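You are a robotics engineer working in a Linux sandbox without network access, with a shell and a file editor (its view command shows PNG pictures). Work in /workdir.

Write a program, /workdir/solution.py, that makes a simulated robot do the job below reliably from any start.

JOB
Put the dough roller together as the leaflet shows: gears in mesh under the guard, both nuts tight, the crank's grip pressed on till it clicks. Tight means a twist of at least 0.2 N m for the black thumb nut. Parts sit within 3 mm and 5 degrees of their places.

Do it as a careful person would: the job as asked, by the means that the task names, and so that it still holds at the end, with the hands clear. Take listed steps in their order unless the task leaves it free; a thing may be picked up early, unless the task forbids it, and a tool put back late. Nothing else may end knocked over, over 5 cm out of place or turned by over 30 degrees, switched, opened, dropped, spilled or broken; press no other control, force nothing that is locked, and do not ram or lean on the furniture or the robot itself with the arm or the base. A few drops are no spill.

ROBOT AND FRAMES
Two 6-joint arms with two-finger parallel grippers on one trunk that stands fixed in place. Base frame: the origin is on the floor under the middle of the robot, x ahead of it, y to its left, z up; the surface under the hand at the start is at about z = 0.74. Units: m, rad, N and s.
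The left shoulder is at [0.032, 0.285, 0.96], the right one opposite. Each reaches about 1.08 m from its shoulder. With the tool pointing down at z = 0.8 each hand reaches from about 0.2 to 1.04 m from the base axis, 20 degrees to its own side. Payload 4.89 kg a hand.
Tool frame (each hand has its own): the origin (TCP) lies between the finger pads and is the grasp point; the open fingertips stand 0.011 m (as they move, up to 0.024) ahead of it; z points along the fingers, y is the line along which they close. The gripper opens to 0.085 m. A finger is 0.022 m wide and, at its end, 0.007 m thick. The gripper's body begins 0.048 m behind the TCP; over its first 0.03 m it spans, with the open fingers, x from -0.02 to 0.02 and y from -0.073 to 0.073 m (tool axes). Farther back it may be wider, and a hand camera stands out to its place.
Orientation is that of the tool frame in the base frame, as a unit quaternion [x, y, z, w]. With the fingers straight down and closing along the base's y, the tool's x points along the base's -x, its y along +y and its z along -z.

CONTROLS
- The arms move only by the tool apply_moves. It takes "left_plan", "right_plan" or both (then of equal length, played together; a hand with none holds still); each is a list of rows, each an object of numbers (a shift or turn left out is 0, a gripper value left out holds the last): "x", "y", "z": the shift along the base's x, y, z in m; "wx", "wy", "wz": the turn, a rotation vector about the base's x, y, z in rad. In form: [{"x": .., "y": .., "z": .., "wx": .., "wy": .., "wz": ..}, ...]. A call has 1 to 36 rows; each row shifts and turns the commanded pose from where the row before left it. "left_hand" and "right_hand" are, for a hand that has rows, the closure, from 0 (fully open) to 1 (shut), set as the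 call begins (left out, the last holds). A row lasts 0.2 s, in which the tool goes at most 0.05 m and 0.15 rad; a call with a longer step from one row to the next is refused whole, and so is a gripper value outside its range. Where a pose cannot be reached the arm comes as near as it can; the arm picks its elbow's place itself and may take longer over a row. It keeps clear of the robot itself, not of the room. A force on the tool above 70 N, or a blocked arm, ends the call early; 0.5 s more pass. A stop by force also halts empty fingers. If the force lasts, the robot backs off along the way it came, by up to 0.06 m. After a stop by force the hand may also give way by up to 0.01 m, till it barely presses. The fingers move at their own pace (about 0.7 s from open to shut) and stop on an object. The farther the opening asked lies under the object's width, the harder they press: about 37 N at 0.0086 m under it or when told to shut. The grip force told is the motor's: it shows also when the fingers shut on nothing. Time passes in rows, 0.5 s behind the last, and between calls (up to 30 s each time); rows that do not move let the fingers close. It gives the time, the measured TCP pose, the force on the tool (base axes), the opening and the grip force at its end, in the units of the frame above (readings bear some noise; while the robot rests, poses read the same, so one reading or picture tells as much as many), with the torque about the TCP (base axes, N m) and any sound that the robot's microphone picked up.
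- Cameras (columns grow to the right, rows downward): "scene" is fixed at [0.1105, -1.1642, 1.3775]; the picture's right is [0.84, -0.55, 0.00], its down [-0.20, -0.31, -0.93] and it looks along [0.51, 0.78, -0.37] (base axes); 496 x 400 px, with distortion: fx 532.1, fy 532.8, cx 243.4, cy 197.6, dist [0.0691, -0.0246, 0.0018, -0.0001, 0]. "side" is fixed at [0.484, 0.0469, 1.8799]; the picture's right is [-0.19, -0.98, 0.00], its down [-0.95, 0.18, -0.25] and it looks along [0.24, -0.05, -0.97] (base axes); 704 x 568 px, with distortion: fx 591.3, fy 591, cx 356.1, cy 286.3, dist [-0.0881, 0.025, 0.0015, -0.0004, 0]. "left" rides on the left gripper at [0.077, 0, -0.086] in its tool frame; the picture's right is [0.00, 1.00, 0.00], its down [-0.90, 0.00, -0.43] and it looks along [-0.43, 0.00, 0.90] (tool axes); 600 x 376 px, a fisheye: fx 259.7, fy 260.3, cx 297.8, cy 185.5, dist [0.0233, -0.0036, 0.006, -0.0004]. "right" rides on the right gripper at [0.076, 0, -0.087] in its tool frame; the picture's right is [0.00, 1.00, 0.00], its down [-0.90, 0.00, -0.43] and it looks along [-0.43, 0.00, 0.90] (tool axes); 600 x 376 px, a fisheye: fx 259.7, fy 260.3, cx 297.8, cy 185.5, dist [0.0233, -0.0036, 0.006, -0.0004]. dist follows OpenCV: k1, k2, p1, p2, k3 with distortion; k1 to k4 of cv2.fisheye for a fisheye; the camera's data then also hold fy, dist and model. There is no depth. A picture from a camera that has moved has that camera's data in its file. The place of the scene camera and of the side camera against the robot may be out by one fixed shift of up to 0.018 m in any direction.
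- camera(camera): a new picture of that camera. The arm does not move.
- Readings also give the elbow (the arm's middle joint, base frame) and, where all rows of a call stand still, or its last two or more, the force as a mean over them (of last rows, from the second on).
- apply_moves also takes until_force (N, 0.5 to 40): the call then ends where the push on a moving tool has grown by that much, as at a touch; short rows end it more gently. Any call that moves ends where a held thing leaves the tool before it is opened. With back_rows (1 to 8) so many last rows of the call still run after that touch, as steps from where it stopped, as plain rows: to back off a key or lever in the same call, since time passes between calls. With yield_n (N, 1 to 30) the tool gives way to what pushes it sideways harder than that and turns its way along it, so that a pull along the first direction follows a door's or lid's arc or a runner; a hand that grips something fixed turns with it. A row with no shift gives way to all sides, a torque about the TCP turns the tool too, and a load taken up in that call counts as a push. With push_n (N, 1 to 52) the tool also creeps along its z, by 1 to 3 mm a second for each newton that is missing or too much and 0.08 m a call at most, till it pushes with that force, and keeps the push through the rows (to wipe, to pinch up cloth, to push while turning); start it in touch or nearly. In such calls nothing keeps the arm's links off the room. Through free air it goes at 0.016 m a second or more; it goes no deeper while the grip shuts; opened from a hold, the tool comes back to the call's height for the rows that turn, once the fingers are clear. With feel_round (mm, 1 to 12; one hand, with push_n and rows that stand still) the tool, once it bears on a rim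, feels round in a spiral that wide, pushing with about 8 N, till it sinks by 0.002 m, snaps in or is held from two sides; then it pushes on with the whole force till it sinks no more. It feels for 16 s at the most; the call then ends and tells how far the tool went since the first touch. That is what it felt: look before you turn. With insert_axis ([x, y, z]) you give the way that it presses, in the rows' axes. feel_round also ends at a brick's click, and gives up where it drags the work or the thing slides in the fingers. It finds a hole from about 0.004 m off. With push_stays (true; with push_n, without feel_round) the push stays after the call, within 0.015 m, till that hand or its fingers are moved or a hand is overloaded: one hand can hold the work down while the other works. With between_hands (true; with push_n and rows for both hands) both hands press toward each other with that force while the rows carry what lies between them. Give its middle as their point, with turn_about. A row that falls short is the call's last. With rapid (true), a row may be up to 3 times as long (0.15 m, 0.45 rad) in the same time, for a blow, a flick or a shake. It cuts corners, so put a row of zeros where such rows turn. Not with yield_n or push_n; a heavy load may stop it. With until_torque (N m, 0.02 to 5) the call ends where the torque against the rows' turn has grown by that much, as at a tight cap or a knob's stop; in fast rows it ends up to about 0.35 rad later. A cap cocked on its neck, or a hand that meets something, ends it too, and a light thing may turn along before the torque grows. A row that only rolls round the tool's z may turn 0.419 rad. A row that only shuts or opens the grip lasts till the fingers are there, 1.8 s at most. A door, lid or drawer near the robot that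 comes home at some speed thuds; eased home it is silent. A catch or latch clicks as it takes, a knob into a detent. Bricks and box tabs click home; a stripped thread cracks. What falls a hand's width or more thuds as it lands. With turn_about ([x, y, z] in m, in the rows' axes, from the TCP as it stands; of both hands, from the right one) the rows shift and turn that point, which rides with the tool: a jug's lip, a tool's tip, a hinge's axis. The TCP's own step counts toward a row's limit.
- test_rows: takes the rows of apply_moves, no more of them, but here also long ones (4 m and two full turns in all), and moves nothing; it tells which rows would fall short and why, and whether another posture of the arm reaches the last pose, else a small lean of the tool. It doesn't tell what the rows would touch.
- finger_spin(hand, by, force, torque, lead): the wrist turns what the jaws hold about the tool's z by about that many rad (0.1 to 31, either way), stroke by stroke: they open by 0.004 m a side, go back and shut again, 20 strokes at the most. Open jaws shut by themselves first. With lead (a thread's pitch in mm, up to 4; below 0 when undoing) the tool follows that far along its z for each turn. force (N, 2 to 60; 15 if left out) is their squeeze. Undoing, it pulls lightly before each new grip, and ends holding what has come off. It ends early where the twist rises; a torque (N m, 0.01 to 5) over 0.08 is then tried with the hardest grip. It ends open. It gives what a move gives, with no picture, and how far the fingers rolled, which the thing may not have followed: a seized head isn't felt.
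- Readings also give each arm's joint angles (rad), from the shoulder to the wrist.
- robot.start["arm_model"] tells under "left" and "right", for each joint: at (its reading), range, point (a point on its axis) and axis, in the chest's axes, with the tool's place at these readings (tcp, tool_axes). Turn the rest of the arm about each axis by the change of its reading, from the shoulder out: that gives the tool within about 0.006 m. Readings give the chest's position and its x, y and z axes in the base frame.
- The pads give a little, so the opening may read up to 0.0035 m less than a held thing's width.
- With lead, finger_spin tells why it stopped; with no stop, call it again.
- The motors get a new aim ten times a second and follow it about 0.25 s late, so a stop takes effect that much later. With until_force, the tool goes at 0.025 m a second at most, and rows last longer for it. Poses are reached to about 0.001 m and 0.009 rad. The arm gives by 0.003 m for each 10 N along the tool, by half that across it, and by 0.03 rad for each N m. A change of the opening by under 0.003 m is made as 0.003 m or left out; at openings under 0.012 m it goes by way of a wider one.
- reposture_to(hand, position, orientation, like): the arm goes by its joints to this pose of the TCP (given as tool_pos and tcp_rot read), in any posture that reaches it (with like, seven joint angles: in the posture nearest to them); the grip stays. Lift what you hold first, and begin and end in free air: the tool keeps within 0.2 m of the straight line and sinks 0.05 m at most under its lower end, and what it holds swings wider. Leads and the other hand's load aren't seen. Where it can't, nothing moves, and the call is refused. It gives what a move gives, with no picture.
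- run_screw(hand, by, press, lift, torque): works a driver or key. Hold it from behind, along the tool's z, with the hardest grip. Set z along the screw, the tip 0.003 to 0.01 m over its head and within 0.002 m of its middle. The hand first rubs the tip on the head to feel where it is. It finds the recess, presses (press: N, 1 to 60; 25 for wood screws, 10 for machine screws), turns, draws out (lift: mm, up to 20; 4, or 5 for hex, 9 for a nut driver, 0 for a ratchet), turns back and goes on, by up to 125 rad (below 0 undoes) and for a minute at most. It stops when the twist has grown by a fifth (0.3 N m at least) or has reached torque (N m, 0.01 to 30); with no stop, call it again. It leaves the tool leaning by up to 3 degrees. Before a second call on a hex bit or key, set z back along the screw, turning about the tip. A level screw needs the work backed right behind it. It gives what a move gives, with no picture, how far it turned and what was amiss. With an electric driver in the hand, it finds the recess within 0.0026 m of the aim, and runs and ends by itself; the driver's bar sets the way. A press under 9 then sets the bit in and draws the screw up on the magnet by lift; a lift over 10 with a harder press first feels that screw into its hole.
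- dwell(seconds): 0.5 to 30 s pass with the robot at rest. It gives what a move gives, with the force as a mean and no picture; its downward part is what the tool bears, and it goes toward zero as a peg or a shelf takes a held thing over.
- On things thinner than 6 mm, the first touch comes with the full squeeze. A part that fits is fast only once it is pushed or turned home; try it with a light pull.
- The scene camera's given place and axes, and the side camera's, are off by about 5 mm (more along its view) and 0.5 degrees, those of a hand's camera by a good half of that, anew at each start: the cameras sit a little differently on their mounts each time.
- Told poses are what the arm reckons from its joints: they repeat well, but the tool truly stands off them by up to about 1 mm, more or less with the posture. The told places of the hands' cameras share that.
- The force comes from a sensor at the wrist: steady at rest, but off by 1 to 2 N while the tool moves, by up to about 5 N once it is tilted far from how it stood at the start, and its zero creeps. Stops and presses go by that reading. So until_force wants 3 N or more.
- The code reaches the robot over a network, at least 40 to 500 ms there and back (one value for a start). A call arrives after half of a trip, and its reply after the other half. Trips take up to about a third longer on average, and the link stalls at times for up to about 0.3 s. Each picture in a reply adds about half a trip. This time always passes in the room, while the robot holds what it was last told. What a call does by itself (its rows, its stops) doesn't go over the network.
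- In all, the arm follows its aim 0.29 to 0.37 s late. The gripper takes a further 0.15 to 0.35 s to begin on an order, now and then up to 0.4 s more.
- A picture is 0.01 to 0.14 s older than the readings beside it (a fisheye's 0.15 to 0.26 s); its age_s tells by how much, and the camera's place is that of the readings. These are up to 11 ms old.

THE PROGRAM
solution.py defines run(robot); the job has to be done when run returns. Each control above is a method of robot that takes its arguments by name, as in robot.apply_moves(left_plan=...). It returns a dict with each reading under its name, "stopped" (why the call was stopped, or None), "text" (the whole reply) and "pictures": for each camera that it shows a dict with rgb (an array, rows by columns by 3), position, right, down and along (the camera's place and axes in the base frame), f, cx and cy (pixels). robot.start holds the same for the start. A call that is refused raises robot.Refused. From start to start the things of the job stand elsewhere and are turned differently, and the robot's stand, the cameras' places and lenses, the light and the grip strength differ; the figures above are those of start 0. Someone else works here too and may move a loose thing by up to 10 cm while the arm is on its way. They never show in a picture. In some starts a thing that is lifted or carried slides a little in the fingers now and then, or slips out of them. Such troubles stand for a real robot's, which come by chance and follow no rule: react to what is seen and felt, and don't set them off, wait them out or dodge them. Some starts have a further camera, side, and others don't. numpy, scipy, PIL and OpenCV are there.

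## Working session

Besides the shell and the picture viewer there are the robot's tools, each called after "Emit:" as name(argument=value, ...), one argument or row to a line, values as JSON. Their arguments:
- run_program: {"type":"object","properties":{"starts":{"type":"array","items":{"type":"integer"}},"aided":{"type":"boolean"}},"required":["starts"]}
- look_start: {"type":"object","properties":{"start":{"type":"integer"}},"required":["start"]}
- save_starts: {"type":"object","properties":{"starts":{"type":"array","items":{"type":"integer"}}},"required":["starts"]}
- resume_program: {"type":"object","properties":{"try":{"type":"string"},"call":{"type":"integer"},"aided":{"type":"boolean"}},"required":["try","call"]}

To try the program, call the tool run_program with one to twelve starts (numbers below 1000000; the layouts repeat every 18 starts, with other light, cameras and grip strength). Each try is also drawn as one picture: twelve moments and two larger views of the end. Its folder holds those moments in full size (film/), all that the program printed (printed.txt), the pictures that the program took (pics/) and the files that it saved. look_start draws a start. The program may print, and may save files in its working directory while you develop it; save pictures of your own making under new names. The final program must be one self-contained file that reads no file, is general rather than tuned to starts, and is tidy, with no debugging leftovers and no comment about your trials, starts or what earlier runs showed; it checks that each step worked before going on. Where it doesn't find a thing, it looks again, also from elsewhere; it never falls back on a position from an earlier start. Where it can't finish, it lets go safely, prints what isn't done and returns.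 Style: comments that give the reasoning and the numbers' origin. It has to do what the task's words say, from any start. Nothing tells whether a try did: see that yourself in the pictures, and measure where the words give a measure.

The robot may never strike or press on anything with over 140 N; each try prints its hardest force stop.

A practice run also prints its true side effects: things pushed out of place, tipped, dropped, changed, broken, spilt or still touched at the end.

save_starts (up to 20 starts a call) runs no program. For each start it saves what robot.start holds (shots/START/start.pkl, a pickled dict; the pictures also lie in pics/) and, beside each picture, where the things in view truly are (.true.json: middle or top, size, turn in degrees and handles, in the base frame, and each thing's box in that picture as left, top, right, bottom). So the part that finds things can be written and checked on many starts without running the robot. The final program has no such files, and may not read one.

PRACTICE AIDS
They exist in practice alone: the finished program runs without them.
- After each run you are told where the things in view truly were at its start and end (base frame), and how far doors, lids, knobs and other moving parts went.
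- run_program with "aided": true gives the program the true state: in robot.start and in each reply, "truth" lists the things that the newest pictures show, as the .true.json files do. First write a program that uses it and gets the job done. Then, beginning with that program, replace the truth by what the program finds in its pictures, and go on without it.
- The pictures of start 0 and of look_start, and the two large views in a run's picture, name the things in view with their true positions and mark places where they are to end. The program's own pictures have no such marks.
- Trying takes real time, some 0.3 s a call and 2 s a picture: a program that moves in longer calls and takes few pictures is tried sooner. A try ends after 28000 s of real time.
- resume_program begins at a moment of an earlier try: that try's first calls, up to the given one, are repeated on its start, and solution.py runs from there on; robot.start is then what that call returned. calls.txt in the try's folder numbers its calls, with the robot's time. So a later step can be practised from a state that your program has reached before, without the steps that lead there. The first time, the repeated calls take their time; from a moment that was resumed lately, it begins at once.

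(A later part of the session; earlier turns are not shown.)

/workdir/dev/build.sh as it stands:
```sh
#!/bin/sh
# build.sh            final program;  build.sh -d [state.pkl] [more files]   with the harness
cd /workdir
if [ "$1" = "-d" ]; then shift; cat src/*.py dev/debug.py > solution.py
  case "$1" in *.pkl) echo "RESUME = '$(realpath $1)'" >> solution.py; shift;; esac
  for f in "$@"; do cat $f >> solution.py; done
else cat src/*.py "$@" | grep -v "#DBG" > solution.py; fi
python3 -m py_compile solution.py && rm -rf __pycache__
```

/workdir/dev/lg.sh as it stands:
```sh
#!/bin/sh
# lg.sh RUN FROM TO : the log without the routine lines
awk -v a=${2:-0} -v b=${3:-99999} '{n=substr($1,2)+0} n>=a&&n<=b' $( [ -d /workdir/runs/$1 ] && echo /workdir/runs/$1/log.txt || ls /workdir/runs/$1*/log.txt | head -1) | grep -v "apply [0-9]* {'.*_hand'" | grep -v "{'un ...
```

```bash
cd /workdir; dev/lg.sh 028_start42 690 810 180 | grep -v "settle\|frame q\|TEXT" | head -90
```

```text
[693] STEP <lambda> t=2710.6 cpu3
[693] STEP <lambda> thumb nut at the gears' end t=2710.6 cpu3
[695] fitted thumb nut q0.88 [-0.1 0.89 -0.31] [-0.03 0.01 -0. ] seat [ 81.9 -19.11 174.59]
[697] fitted thumb nut q0.77 [ 0.77 -0.28 -0.33] [-0.36 0.07 0. ] seat [ 82.77 -20.28 174.57]
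[697] grab left thumb nut lean0 w25.9 play9 [0. 0. 7.2]
[704] . finge 0 {'hand': 'left', 'by': 31, 'lead': 1.0, 'torque': 0.3} t=2804.6 F[-0.4 -0.3 0.3] M[ 0.04 -0.05 0.01] w38.9 
[704] screw [-1.18 -0.49 -1.03]
[705] . finge 0 {'hand': 'left', 'by': 31, 'lead': 1.0, 'torque': 0.3} t=2867.8 F[-1.1 -0.4 0.3] M[ 0.06 -0.16 0. ] w38.9 
[705] screw [-1.38 0.72 -1.63]
[706] . finge 0 {'hand': 'left', 'by': 31, 'lead': 1.0, 'torque': 0.3} t=2931.2 F[-0.8 0. -0.2] M[-0.03 -0.12 -0.02] w38.3 
[706] screw [-0.8 -0.17 -1.83]
[707] . finge 0 {'hand': 'left', 'by': 31, 'lead': 1.0, 'torque': 0.3} t=2993.9 F[-0.6 -0.6 -0.3] M[ 0.09 -0.09 0. ] w38.3 
[707] screw [-0.58 -0.53 -1.43]
[708] . finge 0 {'hand': 'left', 'by': 31, 'lead': 1.0, 'torque': 0.3} t=3056.6 F[-1. -0.3 -0.5] M[ 0.06 -0.15 -0.01] w38.3 
[708] screw [-0.85 0.56 -0.02]
[709] . finge 0 {'hand': 'left', 'by': 31, 'lead': 1.0, 'torque': 0.3} t=3130.8 F[-0.4 -0.8 0.3] M[ 0.11 -0.06 0.01] w38.3 
[709] screw [-0.22 -0.19 0.68]
[712] fitted thumb nut q0.59 [ 0.68 -1.15 -0.66] [0.6 0.05 0. ] seat [ 82.68 -21.15 174.24]
[715] fitted thumb nut q0.73 [ 0.39 0.83 -0.31] [0.05 0.07 0. ] seat [ 82.39 -19.17 174.59]
[715] SETBACK the thumb nut is not fast < do >
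[719] measure frame [717, 719] True q1.16 lead0 [-0.45 -0.03 0.12] [-0.04 -0.02 0.05]
[719] STEP <lambda> thumb nut at the gears' end t=3152.7 cpu8
[719] FIND AGAIN thumb nut
[729] measure thumb nut [727, 729] False q0.11 lead0 [0. 0. 0.] [0. 0. 0.]
[735] measure thumb nut [733, 735] False q0.15 lead0 [0. 0. 0.] [0. 0. 0.]
[740] measure thumb nut [738, 740] True q0.93 lead22 [ 0.18 0.32 -0.09] [-1.36 1. 0.34]
[740] found [ 1.54 -0.6 13.97] [ -19.52 -174.29 0.14]
[740] grab left thumb nut lean48 w25.9 play9 [-0. 0. 9.7]
[743] measure thumb nut [743] True q0.89 lead23 [-1.07 -0.76 -1.23] [ 0.63 -3.31 -0.32]
[748] set_down left [546.4 273.76 752.95]
[750] HELD 1 92 96 [-0.62 0.01 1.19 0.05 -1.95 0.07] 0.81 0.84
[750] held q0.81 [ 0.32 -0.01 -0.03] [ 0.06 -0.5 0.07]
[752] . apply 22 {'uf': 5.0} t=3289.0 F[-1.1 -3.7 2.4] M[0.13 0.02 0.12] w25.1 stopped in row 21 (left hand): FORCE
[759] measure thumb nut [757, 759] True q0.81 lead58 [-0.64 -1.61 -0.05] [ 0. -0. -2.69]
[759] grab left thumb nut lean60 w25.9 play9 [-0. 0. 9.7]
[762] measure thumb nut [762] True q1.03 lead83 [ 0.56 0.95 -0.02] [-0.01 0.01 0.59]
[766] set_down left [ 530. -200. 740.]
[769] HELD 1 77 78 [-1.43 -0.01 2.4 0.06 -3.13 -0.03] 0.89 0.89
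[769] held q0.89 [1.03 0.12 0.15] [-0.05 0.17 -0.01]
[771] . apply 22 {'uf': 5.0} t=3345.8 F[-1.2 2.2 0.4] M[-0.23 -0.2 0.18] w25.1 stopped in row 20 (left hand): FORCE
[779] measure thumb nut [777, 779] True q1.08 lead74 [-0.01 0.04 -0.01] [-0. 0. 0.]
[779] grab right thumb nut lean0 w25.9 play9 [0. 0. 4.7]
[782] measure thumb nut [782] True q1.09 lead56 [-0.21 -0.17 -0.01] [-0. 0. -0.]
[788] HELD 1 114 114 [-0.07 -0.01 0.14 0. 1.03 0. ] 0.99 0.99
[788] held q0.99 [-1.64 0.11 0.09] [-0.14 0.89 -0. ]
[793] HELD 1 113 112 [-0.16 0.02 0.23 0.02 0.32 -0. ] 0.98 0.99
[793] held q0.98 [-0.08 0.04 0.17] [-0.08 0.81 -0. ]
[796] . apply 21 {'uf': 8.0} t=3410.7 F[-2.1 -1.9 1.1] M[ 0.28 -0.27 -0.02] w25.1 stopped in row 12 (right hand): FORCE
[796] enter [0. 0. 0. 0.] 5.9
[797] . finge 0 {'hand': 'right', 'by': 31, 'lead': 1.0, 'torque': 0.3} t=3475.6 F[-0.8 -2. 1.1] M[ 0.26 -0.05 -0.03] w38.3 
[797] screw [-3.48 1.85 2.57]
[798] . finge 0 {'hand': 'right', 'by': 31, 'lead': 1.0, 'torque': 0.3} t=3538.2 F[-1.2 -1.2 1. ] M[ 0.15 -0.14 -0.04] w38.3 
[798] screw [-2.45 1.87 0.89]
[799] . finge 0 {'hand': 'right', 'by': 31, 'lead': 1.0, 'torque': 0.3} t=3573.6 F[-1.7 -1.4 0.4] M[ 0.19 -0.19 -0.02] w38.3 the twist at the wrist rose to the torque asked for 
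[799] screw [ 1.98 -0.72 0.28]
[802] fitted thumb nut q1.07 [ 0.27 -0. -0.29] [1.41 0.26 0. ] seat [ 82.27 -20. 174.61]
[804] END t=3586.7 cpu59 []
```

```bash
cd /workdir && (python3 dev/dry.py 0 1 2 3 4 5 6 7 8 > /tmp/d1.txt 2>&1 & python3 dev/dry.py 9 10 11 12 13 14 15 16 17 > /tmp/d2.txt 2>&1 & wait); grep -hE "FAIL|NOHOLD|NOSIDE|Error" /tmp/d1.txt /tmp/d2.txt | head; wc -l /tmp/d1.txt /tmp/d2.txt; cat src/a_base.py src/h_arms.py src/p_site.py
```

```text
   9 /tmp/d1.txt
   9 /tmp/d2.txt
  18 total
"""Puts the dough roller together in the order of its leaflet.

The hands' cameras do all the seeing. A survey finds the parts by their outlines and colours, and
pictures of the frame from many sides measure how each camera sits on its hand. From then on each
part is measured just before it is taken, and again in the hand, in one picture with the place it
goes to, so that the errors of arm and camera cancel. Every fit is felt going in and looked at
afterwards; a part that was moved, slid or fell is looked for anew and taken again.
"""

import contextlib
import functools
import itertools

import cv2
import numpy as np
from scipy import ndimage
from scipy.spatial import ConvexHull
from scipy.spatial.transform import Rotation

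MM = 0.001
EX, EY, EZ = np.eye(3)
HANDS = ("left", "right")
OTHER = {"left": "right", "right": "left"}
# The height of the table's top, from the robot's description.
FLOOR = 0.74


class Setback(Exception):
    """A step went wrong in a way that a fresh look and another attempt may mend."""

    # How many of a step's attempts this uses up.
    weight = 1


class Missing(Setback):
    """A thing was looked for everywhere, and from several sides, in vain."""

    weight = 4


# ---------------------------------------------------------------------------------------------
# Poses: 4 x 4 matrices, in metres. Where it says so, a function takes stacks of them as well.
# ---------------------------------------------------------------------------------------------

def unit(v):
    v = np.asarray(v, float)
    return v / (np.linalg.norm(v, axis=-1, keepdims=True) + 1e-12)


def pose(rotation=None, position=(0, 0, 0)):
    T = np.eye(4)
    if rotation is not None:
        T[:3, :3] = rotation
    T[:3, 3] = position
    return T


def shift(x=0.0, y=0.0, z=0.0):
    return pose(None, (x, y, z))


def at(x, y, z):
    """A shift that is given in mm."""
    return shift(x * MM, y * MM, z * MM)


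def turn(axis, degrees):
    return pose(cv2.Rodrigues(np.radians(degrees) * np.asarray(axis, float))[0])


def inverse(T):
    return pose(T[:3, :3].T, -T[:3, :3].T @ T[:3, 3])


def apply(T, points):
    return np.asarray(points, float) @ T[:3, :3].T + T[:3, 3]


def moved(T, by):
    """T, or a stack, shifted in the outer axes."""
    T = T.copy()
    T[..., :3, 3] += by
    return T


def twisted(T, twist):
    """T shifted by twist[:3] and turned about its own origin by twist[3:], in the outer axes."""
    return pose(cv2.Rodrigues(np.array(twist[3:], float))[0] @ T[:3, :3], T[:3, 3] + twist[:3])


def twist_between(A, B):
    return np.r_[B[:3, 3] - A[:3, 3], Rotation.from_matrix(B[:3, :3] @ A[:3, :3].T).as_rotvec()]


def gap_between(A, B):
    """Distance (m) and angle (degrees) between two poses."""
    twist = twist_between(A, B)
    return np.linalg.norm(twist[:3]), np.degrees(np.linalg.norm(twist[3:]))


def line_between(A, B, step, swing=0.14):
    """Evenly spaced poses after A up to B, at most step (m) and swing (rad) apart."""
    twist = twist_between(A, B)
    count = int(max(np.linalg.norm(twist[:3]) / step, np.linalg.norm(twist[3:]) / swing)) + 1
    return [twisted(A, twist * (k + 1) / count) for k in range(count)]


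def axes_from(z, y):
    """The rotation with this z axis whose y axis lies nearest to the given one."""
    z = unit(z)
    x = unit(np.cross(y, z))
    return np.stack([x, np.cross(z, x), z], 1)


def levelled(T):
    """T turned by the least angle that makes its z axis point straight up."""
    return twisted(T, np.r_[0, 0, 0, np.cross(T[:3, 2], EZ)])


def grounded(T):
    """T levelled, and with its origin on the table."""
    return moved(levelled(T), (FLOOR - T[2, 3]) * EZ)


# ---------------------------------------------------------------------------------------------
# Talking to the robot
# ---------------------------------------------------------------------------------------------

class Arms:
    """Moves the hands through absolute poses, and keeps the latest readings."""

    ROWS_PER_CALL = 36

    def __init__(self, robot):
        self.robot, self.reading = robot, robot.start
        self.aim = {hand: self.tool(hand) for hand in HANDS}
        self.sounds = []
        # How each camera sits on its hand as told (a mean, as single readings are rounded),
        # and the correction to that, which calibrate() measures.
        self.told_mounts = {hand: [] for hand in HANDS}
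        self.mounts = {hand: np.eye(4) for hand in HANDS}

    def tool(self, hand):
        return pose(Rotation.from_quat(self.reading[hand + "_tcp_rot"]).as_matrix(), self.reading[hand + "_tool_pos"])

    def joints(self, hand):
        q = joints_for(hand, self.tool(hand))
        return q if np.isfinite(q).all() else np.delete(self.reading[hand + "_joint angles"], 2)

    def opening(self, hand):
        return self.reading[hand + "_grip_width"]

    def force(self, hand):
        return np.array(self.reading[hand + "_wrist_force"])

    def call(self, control, hands, **arguments):
        """Runs a control that moves these hands; tells why it stopped, or None."""
        try:
            self.reading = getattr(self.robot, control)(**arguments)
        except self.robot.Refused as refusal:
            raise Setback(f"the robot refused: {refusal}") from refusal
        if self.reading.get("heard"):
            self.sounds.append(str(self.reading["heard"]))
        for hand in hands:
            # A stop, and any control that steers by itself, leaves the aim at the measured pose.
            if self.reading["stopped"] or control != "apply_moves":
                self.aim[hand] = self.tool(hand)
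        return self.reading["stopped"]

    def follow(self, paths, rest=2, **options):
        """Plays a list of poses for each hand, then rests so many rows, as the arm runs late."""
        paths = {hand: [*path, *[path[-1]] * rest] for hand, path in paths.items()}
        for first in range(0, max(map(len, paths.values())), self.ROWS_PER_CALL):
            plans, ends = {}, {}
            for hand, path in paths.items():
                part = [self.aim[hand], *path[first:first + self.ROWS_PER_CALL]]
                plans[hand + "_plan"] = [dict(zip(("x", "y", "z", "wx", "wy", "wz"), map(float, twist_between(a, b))))
                                         for a, b in zip(part, part[1:])]
                ends[hand] = part[-1]
            stopped = self.call("apply_moves", paths, **plans, **options)
            if stopped:
                return stopped
            self.aim.update(ends)
        return None

    def slide(self, hand, goal, step=0.025, **options):
        return self.follow({hand: line_between(self.aim[hand], goal, step)}, **options)

    def settle(self, hand, goal, lever=0.0):
        """Reaches goal as exactly as the arm can, for a point that far ahead of the TCP.

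        The arm ignores errors under 1 mm and 0.009 rad, but follows a larger step well. So the
        goal is approached from just beyond those bounds, and what is still missing is added."""
        aside = goal @ shift(z=-3 * MM) @ turn(EZ, 1.5)
        for _ in range(3):
            stopped = self.follow({hand: [*line_between(self.aim[hand], aside, 0.02), goal]})
            if stopped:
                return stopped
            miss = twist_between(goal, self.tool(hand))
            if np.linalg.norm(miss[:3] + np.cross(miss[3:], lever * goal[:3, 2])) < 0.45 * MM:
                break
            self.aim[hand] = self.tool(hand)
        return None

    def open_to(self, hand, width):
        """Sets the opening, and waits for the fingers, which may begin up to 0.75 s late."""
        if abs(width - self.opening(hand)) > 3 * MM:
            closure = float(np.clip(1 - width / FULL_OPENING, 0, 1))
            self.follow({hand: [self.aim[hand]]}, rest=4, **{hand + "_hand": closure})

    def look(self, hand, known):
        picture = self.robot.camera(camera=hand)["pictures"][hand]
        view = View(hand, picture, self.mounts, opening=self.opening(hand), known=known)
        self.told_mounts[hand].append(twist_between(CAMERA_ON_TOOL, inverse(self.tool(hand)) @ view.told))
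        view.tool = view.told @ inverse(twisted(CAMERA_ON_TOOL, np.median(self.told_mounts[hand], 0)))
        return view


# ---------------------------------------------------------------------------------------------
# A good site for the frame
# ---------------------------------------------------------------------------------------------

class Siting:
    """The nuts need an upright tool and the crank a leaning one from beyond the frame's end. Where
    the arms cannot do that as the frame stands, they first lift it to a site where they can."""

    # Costs, in the units of a grasp's awkwardness: of moving the frame, and of clearing a part away.
    MOVE_COST, CLEARING_COST = 6.0, 4.0
    # The frame is lifted as little as will do: off the table, over the boards, or over the small parts.
    LIFTS = 0.01, 0.04, 0.062
    # Tool poses (x and z in mm, lean in degrees) that stand for the work on nuts, guard, crank and grip.
    KEY_POSES = (-82, 200, 0), (107, 190, 0), (-115, 105, 45), (-150, 45, 25)

    def __init__(self, handler, places):
        self.handler, self.places = handler, places
        self.arms, self.world, self.mover, self.eyes = handler.arms, handler.world, handler.mover, handler.eyes

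    def _gaps(self, sites, thing, above=0.0):
        """For each site, the level gap from the frame's base to those parts of a thing that are so high."""
        points = apply(thing.pose, some(np.r_[thing.kind.shape.edges[:, :3], thing.kind.shape.corners], 200))
        points = points[points[:, 2] > FLOOR + above, :2].astype(np.float32)
        middle, half = self.world.frame.kind.shape.boxes[0]
        centres, axes = (sites[:, :2, :3] @ middle + sites[:, :2, 3]).astype(np.float32), sites[:, :2, :2]
        beyond = np.abs((points - centres[:, None]) @ axes.astype(np.float32)) - half[:2].astype(np.float32)
        return np.linalg.norm(np.maximum(beyond, 0), axis=-1).min(1, initial=1.0)

    def _candidates(self):
        """Sites that lie on the table and off all fixtures, with the likeliest first."""
        world, frame = self.world, self.world.frame
        steps = np.arange(-0.3, 0.301, 0.02)
        x, y, yaw = (a.ravel() for a in np.meshgrid(steps, steps, np.arange(-110, 111, 10)))
        sites = np.tile(frame.pose, (len(x), 1, 1))
        sites[:, :3, :3] = Rotation.from_rotvec(np.radians(yaw)[:, None] * EZ).as_matrix() @ frame.pose[:3, :3]
        sites[:, :2, 3] += np.c_[x, y]
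        costs = 4 * np.hypot(x, y) + np.abs(yaw) / 60
        corners = frame.kind.shape.solids[0].corners
        keep = world.inland(placed(sites, np.c_[corners[:16], np.zeros(16)])).min(1) > 0
        for thing in world.things:
            if thing is not frame:
                sites, costs = sites[keep], costs[keep]
                gaps = self._gaps(sites, thing)
                movable = thing in world.loose and thing.kind not in (world.kinds.drive, world.kinds.top, world.kinds.plate)
                keep = movable | (gaps > 0.015)
                costs += self.CLEARING_COST * (gaps < 0.02)
        sites, costs = sites[keep], costs[keep]
        for x, z, lean in self.KEY_POSES:
            tools = sites[:, None] @ (at(x, 0, z) @ turn(EY, 180 - lean) @ np.array(spun(EZ, 2)))
            better, worse = np.sort([strain(joints_for(hand, tools)).min(1) for hand in HANDS], 0)
            costs += 3 * better + np.minimum(worse, 1.5)
        order = np.argsort(costs)
        return sites[order[np.isfinite(costs[order])]]

    def _machine(self, site, steps=None):
        """The fixtures, and the frame at a site with the parts of so many steps."""
        frame = self.world.frame
        return (self.world.items(frame, *self.world.loose) + [(frame.kind.shape, site)]
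                + [(place.kind.shape, site @ place.seat) for place in self.places[:steps]])

    def _work_cost(self, site, starts, waysides):
        """The cost of all steps with the frame at a site; infinite if one of them cannot be done."""
        total = pressing_stop(site, site @ self.places[-1].seat, self._machine(site)).cheapest()[0]
        # The last steps are the likeliest to be out of reach.
        stops = []
        for k, place in list(enumerate(self.places))[::-1]:
            stops.append(place.stop(site, self._machine(site, k)))
            total += stops[-1].cheapest()[0] / 2
            if not np.isfinite(total):
                return np.inf
        # A part that cannot be brought as things lie now may yet be, once its neighbours are gone.
        return total + sum(np.mean([min(best_chain(start, stop, waysides)[0], 10 * REGRASP_COST)
                                    for start in starts if start.kind is stop.kind]) for stop in stops) / 2

    def _shut_in(self, site):
        """The parts that would be hard to get at when their turn comes, with the machine grown beside them."""
        steps = {place.kind: k for k, place in enumerate(self.places)}

        def hard(thing):
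            now, then = (taking_stop(thing, items)
                         for items in (self.world.items(thing), self._machine(site, steps[thing.kind])))
            return len(then.way) > 1 or then.cheapest()[0] > now.cheapest()[0] + self.CLEARING_COST

        return [thing for thing in self.world.loose if self._gaps(site[None], thing)[0] < 0.12 and hard(thing)]

    def _path(self, site, lift):
        here = self.world.frame.pose
        return [here, moved(here, lift * EZ), *line_between(moved(here, lift * EZ), moved(site, lift * EZ), 0.012, 0.06)]

    def _holds(self, path):
        """The best grasps of the two free prongs with which both arms can follow the path, or None."""
        frame = self.world.frame
        kind, poses = frame.kind, some(np.array(path), 8)
        tools = poses[:, None] @ kind.grasps
        joints = {hand: joints_for(hand, tools) for hand in HANDS}
        left, right = (strain(joints[hand]).max(0) + 3 * (1 + tools[0, :, 2, 2]) for hand in HANDS)
        costs = np.where(np.outer(kind.grasps[:, 0, 3], kind.grasps[:, 0, 3]) < 0, left[:, None] + right, np.inf)
        obstacles = Obstacles(self.world.items(frame))
        for pair in zip(*np.unravel_index(np.argsort(costs, axis=None), costs.shape)):
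            if not np.isfinite(costs[pair]):
                break
            arms = [stout_spheres(hand, joints[hand][:, j]) for hand, j in zip(HANDS, pair)]
            if sphere_gap(*arms) > Obstacles.ARM_GAP and min(map(obstacles.clearance, arms)) > 0.015:
                return pair
        return None

    def _route(self, site):
        """The cheapest way to a site: its cost, its poses, and the parts to be cleared away first."""
        world, routes = self.world, []
        for lift in self.LIFTS:
            path = np.array(self._path(site, lift))
            hit = [thing for thing in world.things if thing is not world.frame and (
                self._gaps(path[2:], thing, lift - 0.008).min() < min(0.012, self._gaps(path[:1], thing)[0] - MM)
                or self._gaps(site[None], thing)[0] < (0.02 if thing in world.loose else 0.01))]
            if all(thing in world.loose for thing in hit):
                routes.append((self.CLEARING_COST * len(hit) + 40 * lift + 0.05 * len(path), list(path), hit))
        return min(routes, key=lambda route: route[0], default=(np.inf, None, None))

    def choose(self):
        """The best site, or None if the frame is best left where it is."""
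        world = self.world
        starts = [Stop(thing.kind, thing.pose, world.items(*world.loose)) for thing in world.loose]
        waysides = functools.cache(lambda kind: self.handler.free_stops(world.all(kind)[0]))
        best, lowest = None, self._work_cost(world.frame.pose, starts, waysides)
        tried, weighed = [], 0
        for site in self._candidates():
            if weighed == 8 or len(tried) == 150:
                break
            if not any(distance < 0.035 and angle < 15 for distance, angle in (gap_between(site, T) for T in tried)):
                tried.append(site)
                cost, path, _ = self._route(site)
                if np.isfinite(cost) and self._holds(path):
                    cost += self.MOVE_COST + self._work_cost(site, starts, waysides)
                    weighed += np.isfinite(cost)
                    if cost < lowest:
                        best, lowest = site, cost
        if not np.isfinite(lowest):
            raise Setback("there is no site for the frame at which all steps are in reach")
        return best

    def arrange(self):
        """Makes room round the frame's site, and carries it there unless it is best left where it is."""
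        site, frame = self.choose(), self.world.frame
        if site is not None:
            self.eyes.inspect(frame)
        for _ in range(len(self.world.loose)):
            final = frame.pose if site is None else site
            cost, path, hit = (0, [], []) if site is None else self._route(site)
            if not np.isfinite(cost):
                break
            hit = hit or self._shut_in(final)
            if not hit:
                return site is None or self._carry(path, site)
            keep_out = self._machine(final) + [(frame.kind.shape, grounded(T)) for T in path[1::3]]
            if not self.handler.set_aside(hit[0], keep_out):
                break
        raise Setback("the way for the frame is not free")

    def _carry(self, path, site):
        """Lifts the frame by its two free prongs, one in each hand, and sets it down at the site."""
        arms, frame, pair = self.arms, self.world.frame, self._holds(path)
        if not pair:
            raise Setback("the hands cannot carry the frame")
        width, play, holding = frame.kind.widths[0], Stop.PLAYS[0], []
        try:
            for hand, j in zip(HANDS, pair):
                self.handler.grab(hand, frame, j, play, alone=not holding)
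                holding.append(hand)
            grasps = {hand: inverse(path[0]) @ arms.aim[hand] for hand in HANDS}
            # The arms give under the weight by some millimetres, so the first of the lift is slow.
            poses = line_between(path[0], path[1], 0.005) + path[2:]
            arms.follow({hand: [T @ grasps[hand] for T in poses] for hand in HANDS})
            # Whether or not it got there, it is lowered until the table bears it.
            height = max((arms.aim[hand] @ inverse(grasps[hand]))[2, 3] for hand in HANDS) - FLOOR
            arms.follow({hand: [moved(arms.aim[hand], -down * EZ) for down in np.linspace(0, height, 16)[1:]]
                         for hand in HANDS}, until_force=25)
            self.world.move(frame, grounded(arms.aim["left"] @ inverse(grasps["left"])))
        finally:
            for hand in holding:
                arms.open_to(hand, width + 2 * play)
            for hand in holding:
                self.handler.withdraw(hand, width + 2 * play)
        for hand in HANDS[::-1]:
            self.mover.park(hand)
        self.eyes.inspect(frame)
        distance, angle = gap_between(frame.pose, site)
        if distance > 0.012 or angle > 6:
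            raise Setback("the frame did not get to its site")
```

```bash
cd /workdir && cp -r src dev/src_029 && dev/build.sh -d && tail -2 solution.py
```

```text
    print('calls', _N[0], 'setbacks', _S)
RESUME = None
```

Emit:
run_program(
  starts=[57,58,59,60,61,62,63,64,65,66],
)

```text
start 57: the program ran to its end; ended at 2109 s after 577 calls; force stops 0; side effects: none; picture: runs/029_start57/film.png
truly, at the start (base frame, m): blue roller frame middle [0.822, 0.039, 0.833], turned 16.0 degrees; long drive roller middle [0.831, -0.222, 0.769], turned -105.0 degrees; short top roller middle [0.758, -0.223, 0.769], turned -102.0 degrees; top plate middle [0.795, 0.315, 0.76], turned 90.0 degrees; red gear guard middle [0.865, 0.269, 0.813], turned 163.0 degrees; bronze bearing block middle [0.558, 0.315, 0.758], turned 137.0 degrees; black keeper block middle [0.884, 0.564, 0.753], turned 1.0 degrees; white dough table middle [0.567, 0.093, 0.798], turned -123.0 degrees; bronze bearing block middle [0.89, 0.486, 0.758], turned -15.0 degrees; black keeper block middle [0.628, 0.302, 0.753], turned 142.0 degrees; white dough table middle [0.63, 0.496, 0.798], turned -154.0 degrees; roller crank middle [0.641, -0.09, 0.76], turned -87.0 degrees; black thumb nut middle [0.788, -0.389, 0.747], turned 79.0 degrees; black thumb nut middle [0.985, -0.125, 0.747], turned 103.0 degrees; walnut crank grip middle [0.937, -0.415, 0.751], turned 149.0 degrees; leaflet middle [0.465, -0.244, 0.873], turned 87.0 degrees
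truly, at the end (base frame, m): blue roller frame middle [0.748, 0.07, 0.833], turned 77.0 degrees; long drive roller middle [0.743, 0.052, 0.838], turned -13.0 degrees; short top roller middle [0.746, 0.062, 0.874], turned 167.0 degrees; top plate middle [0.744, 0.054, 0.911], turned 77.0 degrees; red gear guard middle [0.768, 0.158, 0.828], turned 77.0 degrees; bronze bearing block middle [0.725, -0.026, 0.863], turned -103.0 degrees; black keeper block middle [0.726, -0.026, 0.894], turned 77.0 degrees; white dough table middle [0.802, 0.04, 0.813], turned -103.0 degrees; bronze bearing block middle [0.763, 0.134, 0.863], turned -103.0 degrees; black keeper block middle [0.763, 0.134, 0.894], turned 77.0 degrees; white dough table middle [0.686, 0.067, 0.813], turned -103.0 degrees; roller crank middle [0.72, -0.058, 0.805], turned 168.0 degrees; black thumb nut middle [0.706, -0.021, 0.922], turned 33.0 degrees; black thumb nut middle [0.782, 0.129, 0.922], turned 12.0 degrees; walnut crank grip middle [0.718, -0.075, 0.77], turned -13.0 degrees
The dough roller is put together.
calls 577 setbacks []

start 58: the program ran to its end; ended at 1956 s after 594 calls; force stops 0; side effects: none; picture: runs/029_start58/film.png
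truly, at the start (base frame, m): blue roller frame middle [0.84, 0.218, 0.833], turned 102.0 degrees; long drive roller middle [0.726, 0.49, 0.769], turned 87.0 degrees; short top roller middle [0.797, 0.505, 0.769], turned 90.0 degrees; top plate middle [0.768, -0.046, 0.76], turned -90.0 degrees; red gear guard middle [0.663, -0.003, 0.813], turned 174.0 degrees; bronze bearing block middle [0.58, -0.015, 0.758], turned 148.0 degrees; black keeper block middle [0.57, -0.115, 0.753], turned -114.0 degrees; white dough table middle [0.948, -0.221, 0.798], turned 103.0 degrees; bronze bearing block middle [0.687, 0.114, 0.758], turned 30.0 degrees; black keeper block middle [0.738, -0.274, 0.753], turned -99.0 degrees; white dough table middle [0.591, -0.292, 0.798], turned 102.0 degrees; roller crank middle [0.72, 0.687, 0.76], turned 47.0 degrees; black thumb nut middle [0.646, 0.258, 0.747], turned 51.0 degrees; black thumb nut middle [0.632, 0.415, 0.747], turned 86.0 degrees; walnut crank grip middle [0.565, 0.165, 0.751], turned 167.0 degrees; beech parts board middle [0.76, 0.5, 0.748], turned -69.0 degrees
truly, at the end (base frame, m): blue roller frame middle [0.84, 0.218, 0.833], turned 102.0 degrees; long drive roller middle [0.843, 0.2, 0.838], turned 12.0 degrees; short top roller middle [0.842, 0.211, 0.874], turned -168.0 degrees; top plate middle [0.843, 0.203, 0.911], turned -78.0 degrees; red gear guard middle [0.82, 0.307, 0.828], turned 102.0 degrees; bronze bearing block middle [0.826, 0.283, 0.863], turned 102.0 degrees; black keeper block middle [0.826, 0.283, 0.894], turned -78.0 degrees; white dough table middle [0.901, 0.215, 0.813], turned -78.0 degrees; bronze bearing block middle [0.861, 0.122, 0.863], turned 102.0 degrees; black keeper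 block middle [0.861, 0.122, 0.894], turned -78.0 degrees; white dough table middle [0.784, 0.19, 0.813], turned 103.0 degrees; roller crank middle [0.869, 0.091, 0.805], turned -167.0 degrees; black thumb nut middle [0.845, 0.287, 0.922], turned 160.0 degrees; black thumb nut middle [0.841, 0.118, 0.922], turned -69.0 degrees; walnut crank grip middle [0.874, 0.074, 0.77], turned -167.0 degrees
The dough roller is put together.
calls 594 setbacks []

start 59: the program ran to its end; ended at 4033 s after 1146 calls; force stops 0; side effects: none; picture: runs/029_start59/film.png
truly, at the start (base frame, m): blue roller frame middle [0.549, 0.045, 0.833], turned -1.0 degrees; long drive roller middle [0.536, 0.402, 0.769], turned 72.0 degrees; short top roller middle [0.609, 0.399, 0.769], turned 75.0 degrees; top plate middle [0.46, -0.185, 0.76], turned -86.0 degrees; red gear guard middle [0.332, -0.357, 0.751], turned 177.0 degrees; bronze bearing block middle [0.336, -0.218, 0.758], turned -167.0 degrees; black keeper block middle [0.368, -0.271, 0.753], turned 178.0 degrees; white dough table middle [0.73, -0.286, 0.798], turned 169.0 degrees; bronze bearing block middle [0.643, -0.127, 0.758], turned -8.0 degrees; black keeper block middle [0.325, -0.139, 0.753], turned 19.0 degrees; white dough table middle [0.665, -0.443, 0.798], turned -40.0 degrees; roller crank middle [0.446, 0.489, 0.76], turned -76.0 degrees; black thumb nut middle [0.647, 0.183, 0.747], turned 95.0 degrees; black thumb nut middle [0.613, 0.259, 0.747], turned 163.0 degrees; walnut crank grip middle [0.691, 0.317, 0.751], turned -139.0 degrees; leaflet middle [0.836, 0.337, 0.873], turned -90.0 degrees
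truly, at the end (base frame, m): blue roller frame middle [0.547, 0.04, 0.833], turned -21.0 degrees; long drive roller middle [0.53, 0.047, 0.838], turned -111.0 degrees; short top roller middle [0.539, 0.043, 0.874], turned 69.0 degrees; top plate middle [0.533, 0.047, 0.911], turned 159.0 degrees; red gear guard middle [0.632, 0.008, 0.828], turned -21.0 degrees; bronze bearing block middle [0.455, 0.075, 0.863], turned -21.0 degrees; black keeper block middle [0.456, 0.075, 0.894], turned -21.0 degrees; white dough table middle [0.553, 0.103, 0.813], turned 160.0 degrees; bronze bearing block middle [0.609, 0.017, 0.863], turned 159.0 degrees; black keeper block middle [0.608, 0.017, 0.894], turned 159.0 degrees; white dough table middle [0.511, -0.01, 0.813], turned -21.0 degrees; roller crank middle [0.789, 0.007, 0.752], turned -177.0 degrees; black thumb nut middle [0.602, -0.002, 0.922], turned 7.0 degrees; black thumb nut middle [0.462, 0.094, 0.922], turned 93.0 degrees; walnut crank grip middle [0.826, -0.009, 0.751], turned 3.0 degrees
Stopped: the crank is not on its shaft. Not done: crank's grip.
calls 1146 setbacks ['the guard does not sit at its place', 'the crank grip does not sit at its place', 'the crank is not on its shaft', 'the crank does not sit at its place', 'the crank is not where it was', 'the crank is not where it was', 'the crank is not where it was', 'the hand has not got the crank', 'the crank is not where it was', 'the crank is not where it was', 'the crank is not where it was', 'the hand has not got the crank', 'the crank is not on its shaft']

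start 60: the program ran to its end; ended at 3401 s after 1030 calls; force stops 0; side effects: none; picture: runs/029_start60/film.png
truly, at the start (base frame, m): blue roller frame middle [0.726, 0.107, 0.833], turned -177.0 degrees; long drive roller middle [0.742, 0.372, 0.769], turned 53.0 degrees; short top roller middle [0.81, 0.345, 0.769], turned 56.0 degrees; top plate middle [0.673, -0.213, 0.76], turned -100.0 degrees; red gear guard middle [0.931, -0.07, 0.813], turned -151.0 degrees; bronze bearing block middle [0.754, -0.37, 0.758], turned 5.0 degrees; black keeper block middle [0.57, -0.29, 0.753], turned 161.0 degrees; white dough table middle [0.785, -0.222, 0.798], turned 98.0 degrees; bronze bearing block middle [0.859, -0.048, 0.758], turned -96.0 degrees; black keeper block middle [0.53, -0.207, 0.753], turned -36.0 degrees; white dough table middle [0.999, -0.228, 0.798], turned -85.0 degrees; roller crank middle [0.553, -0.057, 0.76], turned -28.0 degrees; black thumb nut middle [0.543, 0.217, 0.747], turned -62.0 degrees; black thumb nut middle [0.566, 0.387, 0.747], turned -81.0 degrees; walnut crank grip middle [0.513, 0.071, 0.751], turned 50.0 degrees; beech parts board middle [0.664, -0.257, 0.754], turned -100.0 degrees
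truly, at the end (base frame, m): blue roller frame middle [0.663, 0.082, 0.833], turned 83.0 degrees; long drive roller middle [0.661, 0.064, 0.838], turned -7.0 degrees; short top roller middle [0.663, 0.074, 0.874], turned 173.0 degrees; top plate middle [0.661, 0.067, 0.911], turned -97.0 degrees; red gear guard middle [0.674, 0.173, 0.828], turned 84.0 degrees; bronze bearing block middle [0.671, 0.148, 0.863], turned 83.0 degrees; black keeper block middle [0.671, 0.148, 0.894], turned 83.0 degrees; white dough table middle [0.602, 0.073, 0.813], turned 83.0 degrees; bronze bearing block middle [0.652, -0.015, 0.863], turned -97.0 degrees; black keeper block middle [0.652, -0.015, 0.894], turned 83.0 degrees; white dough table middle [0.72, 0.059, 0.813], turned -97.0 degrees; roller crank middle [0.648, -0.047, 0.805], turned -169.0 degrees; black thumb nut middle [0.632, -0.013, 0.922], turned 172.0 degrees; black thumb nut middle [0.691, 0.146, 0.922], turned -45.0 degrees; walnut crank grip middle [0.646, -0.065, 0.77], turned -25.0 degrees
The dough roller is put together.
calls 1030 setbacks ['the bronze block is not where it was', 'the guard does not sit at its place', 'the guard does not sit at its place', 'the guard does not sit at its place', 'the guard does not sit at its place', 'the guard does not sit at its place', 'the guard does not sit at its place', 'the guard does not sit at its place', 'the guard does not sit at its place', 'the guard does not sit at its place', 'the guard does not sit at its place']

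start 61: the program ran to its end; ended at 2315 s after 719 calls; force stops 0; side effects: none; picture: runs/029_start61/film.png
truly, at the start (base frame, m): blue roller frame middle [0.613, 0.129, 0.833], turned 26.0 degrees; long drive roller middle [0.614, 0.44, 0.769], turned 63.0 degrees; short top roller middle [0.685, 0.424, 0.769], turned 65.0 degrees; top plate middle [0.527, -0.185, 0.76], turned -94.0 degrees; red gear guard middle [0.384, -0.102, 0.813], turned 165.0 degrees; bronze bearing block middle [0.39, -0.212, 0.758], turned -89.0 degrees; black keeper block middle [0.643, -0.147, 0.753], turned 171.0 degrees; white dough table middle [0.815, -0.18, 0.798], turned -82.0 degrees; bronze bearing block middle [0.385, 0.117, 0.758], turned -12.0 degrees; black keeper block middle [0.411, 0.055, 0.753], turned -132.0 degrees; white dough table middle [0.701, -0.366, 0.798], turned 24.0 degrees; roller crank middle [0.515, 0.345, 0.76], turned -170.0 degrees; black thumb nut middle [0.369, 0.219, 0.747], turned 170.0 degrees; black thumb nut middle [0.423, 0.266, 0.747], turned 66.0 degrees; walnut crank grip middle [0.393, 0.36, 0.751], turned -50.0 degrees; beech parts board middle [0.524, -0.23, 0.754], turned -94.0 degrees
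truly, at the end (base frame, m): blue roller frame middle [0.613, 0.129, 0.833], turned 26.0 degrees; long drive roller middle [0.596, 0.121, 0.838], turned -64.0 degrees; short top roller middle [0.606, 0.126, 0.874], turned 116.0 degrees; top plate middle [0.599, 0.123, 0.911], turned 26.0 degrees; red gear guard middle [0.695, 0.169, 0.828], turned 26.0 degrees; bronze bearing block middle [0.525, 0.086, 0.863], turned -154.0 degrees; black keeper block middle [0.525, 0.086, 0.894], turned -154.0 degrees; white dough table middle [0.572, 0.177, 0.813], turned -154.0 degrees; bronze bearing block middle [0.672, 0.158, 0.863], turned 26.0 degrees; black keeper block middle [0.672, 0.158, 0.894], turned -154.0 degrees; white dough table middle [0.625, 0.069, 0.813], turned 26.0 degrees; roller crank middle [0.496, 0.071, 0.805], turned 117.0 degrees; black thumb nut middle [0.516, 0.104, 0.922], turned -110.0 degrees; black thumb nut middle [0.681, 0.14, 0.922], turned 53.0 degrees; walnut crank grip middle [0.481, 0.062, 0.77], turned 116.0 degrees
The dough roller is put together.
calls 719 setbacks ['the crank does not go in']

start 62: the program ran to its end; ended at 2023 s after 613 calls; force stops 0; side effects: none; picture: runs/029_start62/film.png
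truly, at the start (base frame, m): blue roller frame middle [0.422, 0.084, 0.833], turned 180.0 degrees; long drive roller middle [0.522, 0.389, 0.769], turned 45.0 degrees; short top roller middle [0.585, 0.353, 0.769], turned 48.0 degrees; top plate middle [0.418, -0.136, 0.76], turned -90.0 degrees; red gear guard middle [0.71, -0.102, 0.813], turned 124.0 degrees; bronze bearing block middle [0.285, -0.104, 0.758], turned 97.0 degrees; black keeper block middle [0.753, -0.171, 0.753], turned -98.0 degrees; white dough table middle [0.685, 0.085, 0.798], turned -117.0 degrees; bronze bearing block middle [0.657, -0.36, 0.758], turned 78.0 degrees; black keeper block middle [0.465, -0.413, 0.753], turned 74.0 degrees; white dough table middle [0.547, -0.215, 0.798], turned -102.0 degrees; roller crank middle [0.396, 0.268, 0.76], turned 95.0 degrees; black thumb nut middle [0.334, 0.519, 0.747], turned 64.0 degrees; black thumb nut middle [0.274, 0.354, 0.747], turned 152.0 degrees; walnut crank grip middle [0.427, 0.399, 0.751], turned 77.0 degrees; leaflet middle [0.792, 0.446, 0.873], turned -93.0 degrees
truly, at the end (base frame, m): blue roller frame middle [0.422, 0.084, 0.833], turned 180.0 degrees; long drive roller middle [0.44, 0.083, 0.838], turned 90.0 degrees; short top roller middle [0.429, 0.083, 0.874], turned -91.0 degrees; top plate middle [0.438, 0.082, 0.911], turned 0.0 degrees; red gear guard middle [0.331, 0.084, 0.828], turned 180.0 degrees; bronze bearing block middle [0.356, 0.084, 0.863], turned 179.0 degrees; black keeper block middle [0.356, 0.084, 0.894], turned 0.0 degrees; white dough table middle [0.437, 0.023, 0.813], turned 0.0 degrees; bronze bearing block middle [0.52, 0.082, 0.863], turned 179.0 degrees; black keeper block middle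 [0.519, 0.082, 0.894], turned 180.0 degrees; white dough table middle [0.439, 0.143, 0.813], turned -180.0 degrees; roller crank middle [0.553, 0.085, 0.805], turned -90.0 degrees; black thumb nut middle [0.356, 0.104, 0.922], turned 44.0 degrees; black thumb nut middle [0.52, 0.063, 0.922], turned -94.0 degrees; walnut crank grip middle [0.57, 0.088, 0.77], turned -90.0 degrees
The dough roller is put together.
calls 613 setbacks ['the hand has not got the thumb nut']

start 63: the program ran to its end; ended at 2621 s after 726 calls; force stops 0; side effects: none; picture: runs/029_start63/film.png
truly, at the start (base frame, m): blue roller frame middle [0.768, 0.033, 0.833], turned 83.0 degrees; long drive roller middle [0.789, 0.362, 0.769], turned 52.0 degrees; short top roller middle [0.856, 0.334, 0.769], turned 54.0 degrees; top plate middle [0.694, -0.231, 0.76], turned -94.0 degrees; red gear guard middle [0.568, -0.144, 0.813], turned -65.0 degrees; bronze bearing block middle [0.594, -0.005, 0.758], turned 109.0 degrees; black keeper block middle [0.913, -0.442, 0.753], turned -59.0 degrees; white dough table middle [0.794, -0.201, 0.798], turned -90.0 degrees; bronze bearing block middle [0.948, -0.152, 0.758], turned 89.0 degrees; black keeper block middle [0.708, -0.495, 0.753], turned -144.0 degrees; white dough table middle [0.846, -0.356, 0.798], turned 3.0 degrees; roller crank middle [0.611, 0.243, 0.76], turned -91.0 degrees; black thumb nut middle [0.538, 0.214, 0.747], turned -163.0 degrees; black thumb nut middle [0.613, 0.051, 0.747], turned -166.0 degrees; walnut crank grip middle [0.555, 0.42, 0.751], turned -93.0 degrees; beech parts board middle [0.691, -0.276, 0.754], turned -94.0 degrees
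truly, at the end (base frame, m): blue roller frame middle [0.768, 0.033, 0.833], turned 83.0 degrees; long drive roller middle [0.765, 0.015, 0.838], turned -7.0 degrees; short top roller middle [0.767, 0.026, 0.874], turned 173.0 degrees; top plate middle [0.766, 0.018, 0.911], turned -97.0 degrees; red gear guard middle [0.778, 0.124, 0.828], turned 84.0 degrees; bronze bearing block middle [0.776, 0.099, 0.863], turned -97.0 degrees; black keeper block middle [0.757, -0.064, 0.894], turned 83.0 degrees; white dough table middle [0.826, 0.011, 0.813], turned 83.0 degrees; bronze bearing block middle [0.757, -0.064, 0.863], turned 83.0 degrees; black keeper block middle [0.775, 0.099, 0.894], turned 84.0 degrees; white dough table middle [0.707, 0.025, 0.813], turned -97.0 degrees; roller crank middle [0.753, -0.097, 0.805], turned 174.0 degrees; black thumb nut middle [0.736, -0.062, 0.922], turned 53.0 degrees; black thumb nut middle [0.795, 0.096, 0.922], turned 160.0 degrees; walnut crank grip middle [0.753, -0.114, 0.77], turned -7.0 degrees
The dough roller is put together.
calls 726 setbacks ['the bronze block is not where it was', 'stopped in row 31 (right hand): the held thing lef', 'the dough table has slid too far in the fingers', 'stopped in row 26 (right hand): the held thing lef']

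start 64: the program ran to its end; ended at 1830 s after 558 calls; force stops 0; side effects: none; picture: runs/029_start64/film.png
truly, at the start (base frame, m): blue roller frame middle [0.716, 0.097, 0.833], turned -163.0 degrees; long drive roller middle [0.752, 0.421, 0.769], turned 62.0 degrees; short top roller middle [0.823, 0.405, 0.769], turned 65.0 degrees; top plate middle [0.672, -0.167, 0.76], turned -99.0 degrees; red gear guard middle [0.761, -0.14, 0.813], turned 179.0 degrees; bronze bearing block middle [0.566, -0.187, 0.758], turned 19.0 degrees; black keeper block middle [0.562, -0.119, 0.753], turned -35.0 degrees; white dough table middle [0.874, -0.094, 0.798], turned 8.0 degrees; bronze bearing block middle [0.522, 0.014, 0.758], turned 159.0 degrees; black keeper block middle [0.489, -0.28, 0.753], turned -106.0 degrees; white dough table middle [0.801, -0.332, 0.798], turned -83.0 degrees; roller crank middle [0.528, 0.442, 0.76], turned 153.0 degrees; black thumb nut middle [0.643, 0.278, 0.747], turned 130.0 degrees; black thumb nut middle [0.623, 0.353, 0.747], turned -126.0 degrees; walnut crank grip middle [0.522, 0.235, 0.751], turned -108.0 degrees; beech parts board middle [0.665, -0.212, 0.754], turned -99.0 degrees
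truly, at the end (base frame, m): blue roller frame middle [0.721, 0.111, 0.833], turned -53.0 degrees; long drive roller middle [0.71, 0.126, 0.838], turned -143.0 degrees; short top roller middle [0.716, 0.117, 0.874], turned 37.0 degrees; top plate middle [0.711, 0.124, 0.911], turned 127.0 degrees; red gear guard middle [0.775, 0.038, 0.828], turned -54.0 degrees; bronze bearing block middle [0.76, 0.058, 0.863], turned 127.0 degrees; black keeper block middle [0.761, 0.058, 0.894], turned 127.0 degrees; white dough table middle [0.76, 0.16, 0.813], turned -53.0 degrees; bronze bearing block middle [0.663, 0.19, 0.863], turned 127.0 degrees; black keeper block middle [0.663, 0.19, 0.894], turned -54.0 degrees; white dough table middle [0.664, 0.088, 0.813], turned -53.0 degrees; roller crank middle [0.643, 0.215, 0.805], turned 38.0 degrees; black thumb nut middle [0.679, 0.201, 0.922], turned -108.0 degrees; black thumb nut middle [0.745, 0.046, 0.922], turned -60.0 degrees; walnut crank grip middle [0.632, 0.229, 0.77], turned -151.0 degrees
The dough roller is put together.
calls 558 setbacks []

start 65: the program ran to its end; ended at 2030 s after 519 calls; force stops 0; side effects: none; picture: runs/029_start65/film.png
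truly, at the start (base frame, m): blue roller frame middle [0.792, -0.007, 0.833], turned -94.0 degrees; long drive roller middle [0.843, 0.329, 0.769], turned 51.0 degrees; short top roller middle [0.91, 0.299, 0.769], turned 53.0 degrees; top plate middle [0.755, -0.265, 0.76], turned -90.0 degrees; red gear guard middle [0.734, -0.541, 0.813], turned 91.0 degrees; bronze bearing block middle [0.605, -0.035, 0.758], turned 7.0 degrees; black keeper block middle [0.645, -0.191, 0.753], turned 178.0 degrees; white dough table middle [0.998, -0.205, 0.798], turned 166.0 degrees; bronze bearing block middle [0.591, -0.355, 0.758], turned -121.0 degrees; black keeper block middle [0.692, -0.484, 0.753], turned 169.0 degrees; white dough table middle [0.944, -0.365, 0.798], turned -24.0 degrees; roller crank middle [0.731, 0.2, 0.76], turned -113.0 degrees; black thumb nut middle [0.82, 0.169, 0.747], turned 22.0 degrees; black thumb nut middle [0.574, 0.045, 0.747], turned 171.0 degrees; walnut crank grip middle [0.656, 0.17, 0.751], turned -82.0 degrees; beech parts board middle [0.755, -0.31, 0.754], turned -90.0 degrees
truly, at the end (base frame, m): blue roller frame middle [0.791, -0.007, 0.833], turned -94.0 degrees; long drive roller middle [0.793, 0.011, 0.838], turned 176.0 degrees; short top roller middle [0.791, 0.0, 0.874], turned -4.0 degrees; top plate middle [0.791, 0.008, 0.911], turned 86.0 degrees; red gear guard middle [0.785, -0.098, 0.828], turned -94.0 degrees; bronze bearing block middle [0.798, 0.09, 0.863], turned 86.0 degrees; black keeper block middle [0.786, -0.073, 0.894], turned 86.0 degrees; white dough table middle [0.732, 0.013, 0.813], turned 86.0 degrees; bronze bearing block middle [0.787, -0.074, 0.863], turned -94.0 degrees; black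 keeper block middle [0.798, 0.09, 0.894], turned -94.0 degrees; white dough table middle [0.852, 0.004, 0.813], turned 86.0 degrees; roller crank middle [0.8, 0.123, 0.805], turned -3.0 degrees; black thumb nut middle [0.818, 0.089, 0.922], turned -87.0 degrees; black thumb nut middle [0.767, -0.072, 0.922], turned -32.0 degrees; walnut crank grip middle [0.8, 0.14, 0.77], turned 176.0 degrees
The dough roller is put together.
calls 519 setbacks []

start 66: the program ran to its end; ended at 2233 s after 677 calls; force stops 0; side effects: none; picture: runs/029_start66/film.png
truly, at the start (base frame, m): blue roller frame middle [0.751, 0.099, 0.833], turned 163.0 degrees; long drive roller middle [0.852, 0.413, 0.769], turned 56.0 degrees; short top roller middle [0.922, 0.39, 0.769], turned 59.0 degrees; top plate middle [0.821, -0.173, 0.76], turned -86.0 degrees; red gear guard middle [0.719, -0.335, 0.751], turned 60.0 degrees; bronze bearing block middle [0.554, 0.169, 0.758], turned 82.0 degrees; black keeper block middle [0.732, -0.156, 0.753], turned 63.0 degrees; white dough table middle [0.957, -0.039, 0.798], turned 105.0 degrees; bronze bearing block middle [0.625, -0.385, 0.758], turned 91.0 degrees; black keeper block middle [0.644, -0.264, 0.753], turned -80.0 degrees; white dough table middle [0.957, -0.26, 0.798], turned -73.0 degrees; roller crank middle [0.687, 0.41, 0.76], turned 177.0 degrees; black thumb nut middle [0.74, 0.315, 0.747], turned -110.0 degrees; black thumb nut middle [0.578, 0.439, 0.747], turned -66.0 degrees; walnut crank grip middle [0.749, 0.5, 0.751], turned -108.0 degrees; beech parts board middle [0.887, 0.404, 0.748], turned -99.0 degrees
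truly, at the end (base frame, m): blue roller frame middle [0.686, 0.089, 0.833], turned 84.0 degrees; long drive roller middle [0.684, 0.071, 0.838], turned 174.0 degrees; short top roller middle [0.685, 0.082, 0.874], turned -6.0 degrees; top plate middle [0.684, 0.072, 0.911], turned 84.0 degrees; red gear guard middle [0.696, 0.179, 0.828], turned 84.0 degrees; bronze bearing block middle [0.693, 0.155, 0.863], turned 84.0 degrees; black keeper block middle [0.693, 0.154, 0.894], turned 84.0 degrees; white dough table middle [0.743, 0.066, 0.813], turned 84.0 degrees; bronze bearing block middle [0.676, -0.009, 0.863], turned 84.0 degrees; black keeper block middle [0.675, -0.009, 0.894], turned -96.0 degrees; white dough table middle [0.625, 0.079, 0.813], turned -96.0 degrees; roller crank middle [0.671, -0.041, 0.805], turned -7.0 degrees; black thumb nut middle [0.656, -0.006, 0.922], turned 120.0 degrees; black thumb nut middle [0.713, 0.153, 0.922], turned -83.0 degrees; walnut crank grip middle [0.668, -0.058, 0.77], turned -7.0 degrees
The dough roller is put together.
calls 677 setbacks ['the crank is not where it was']
```

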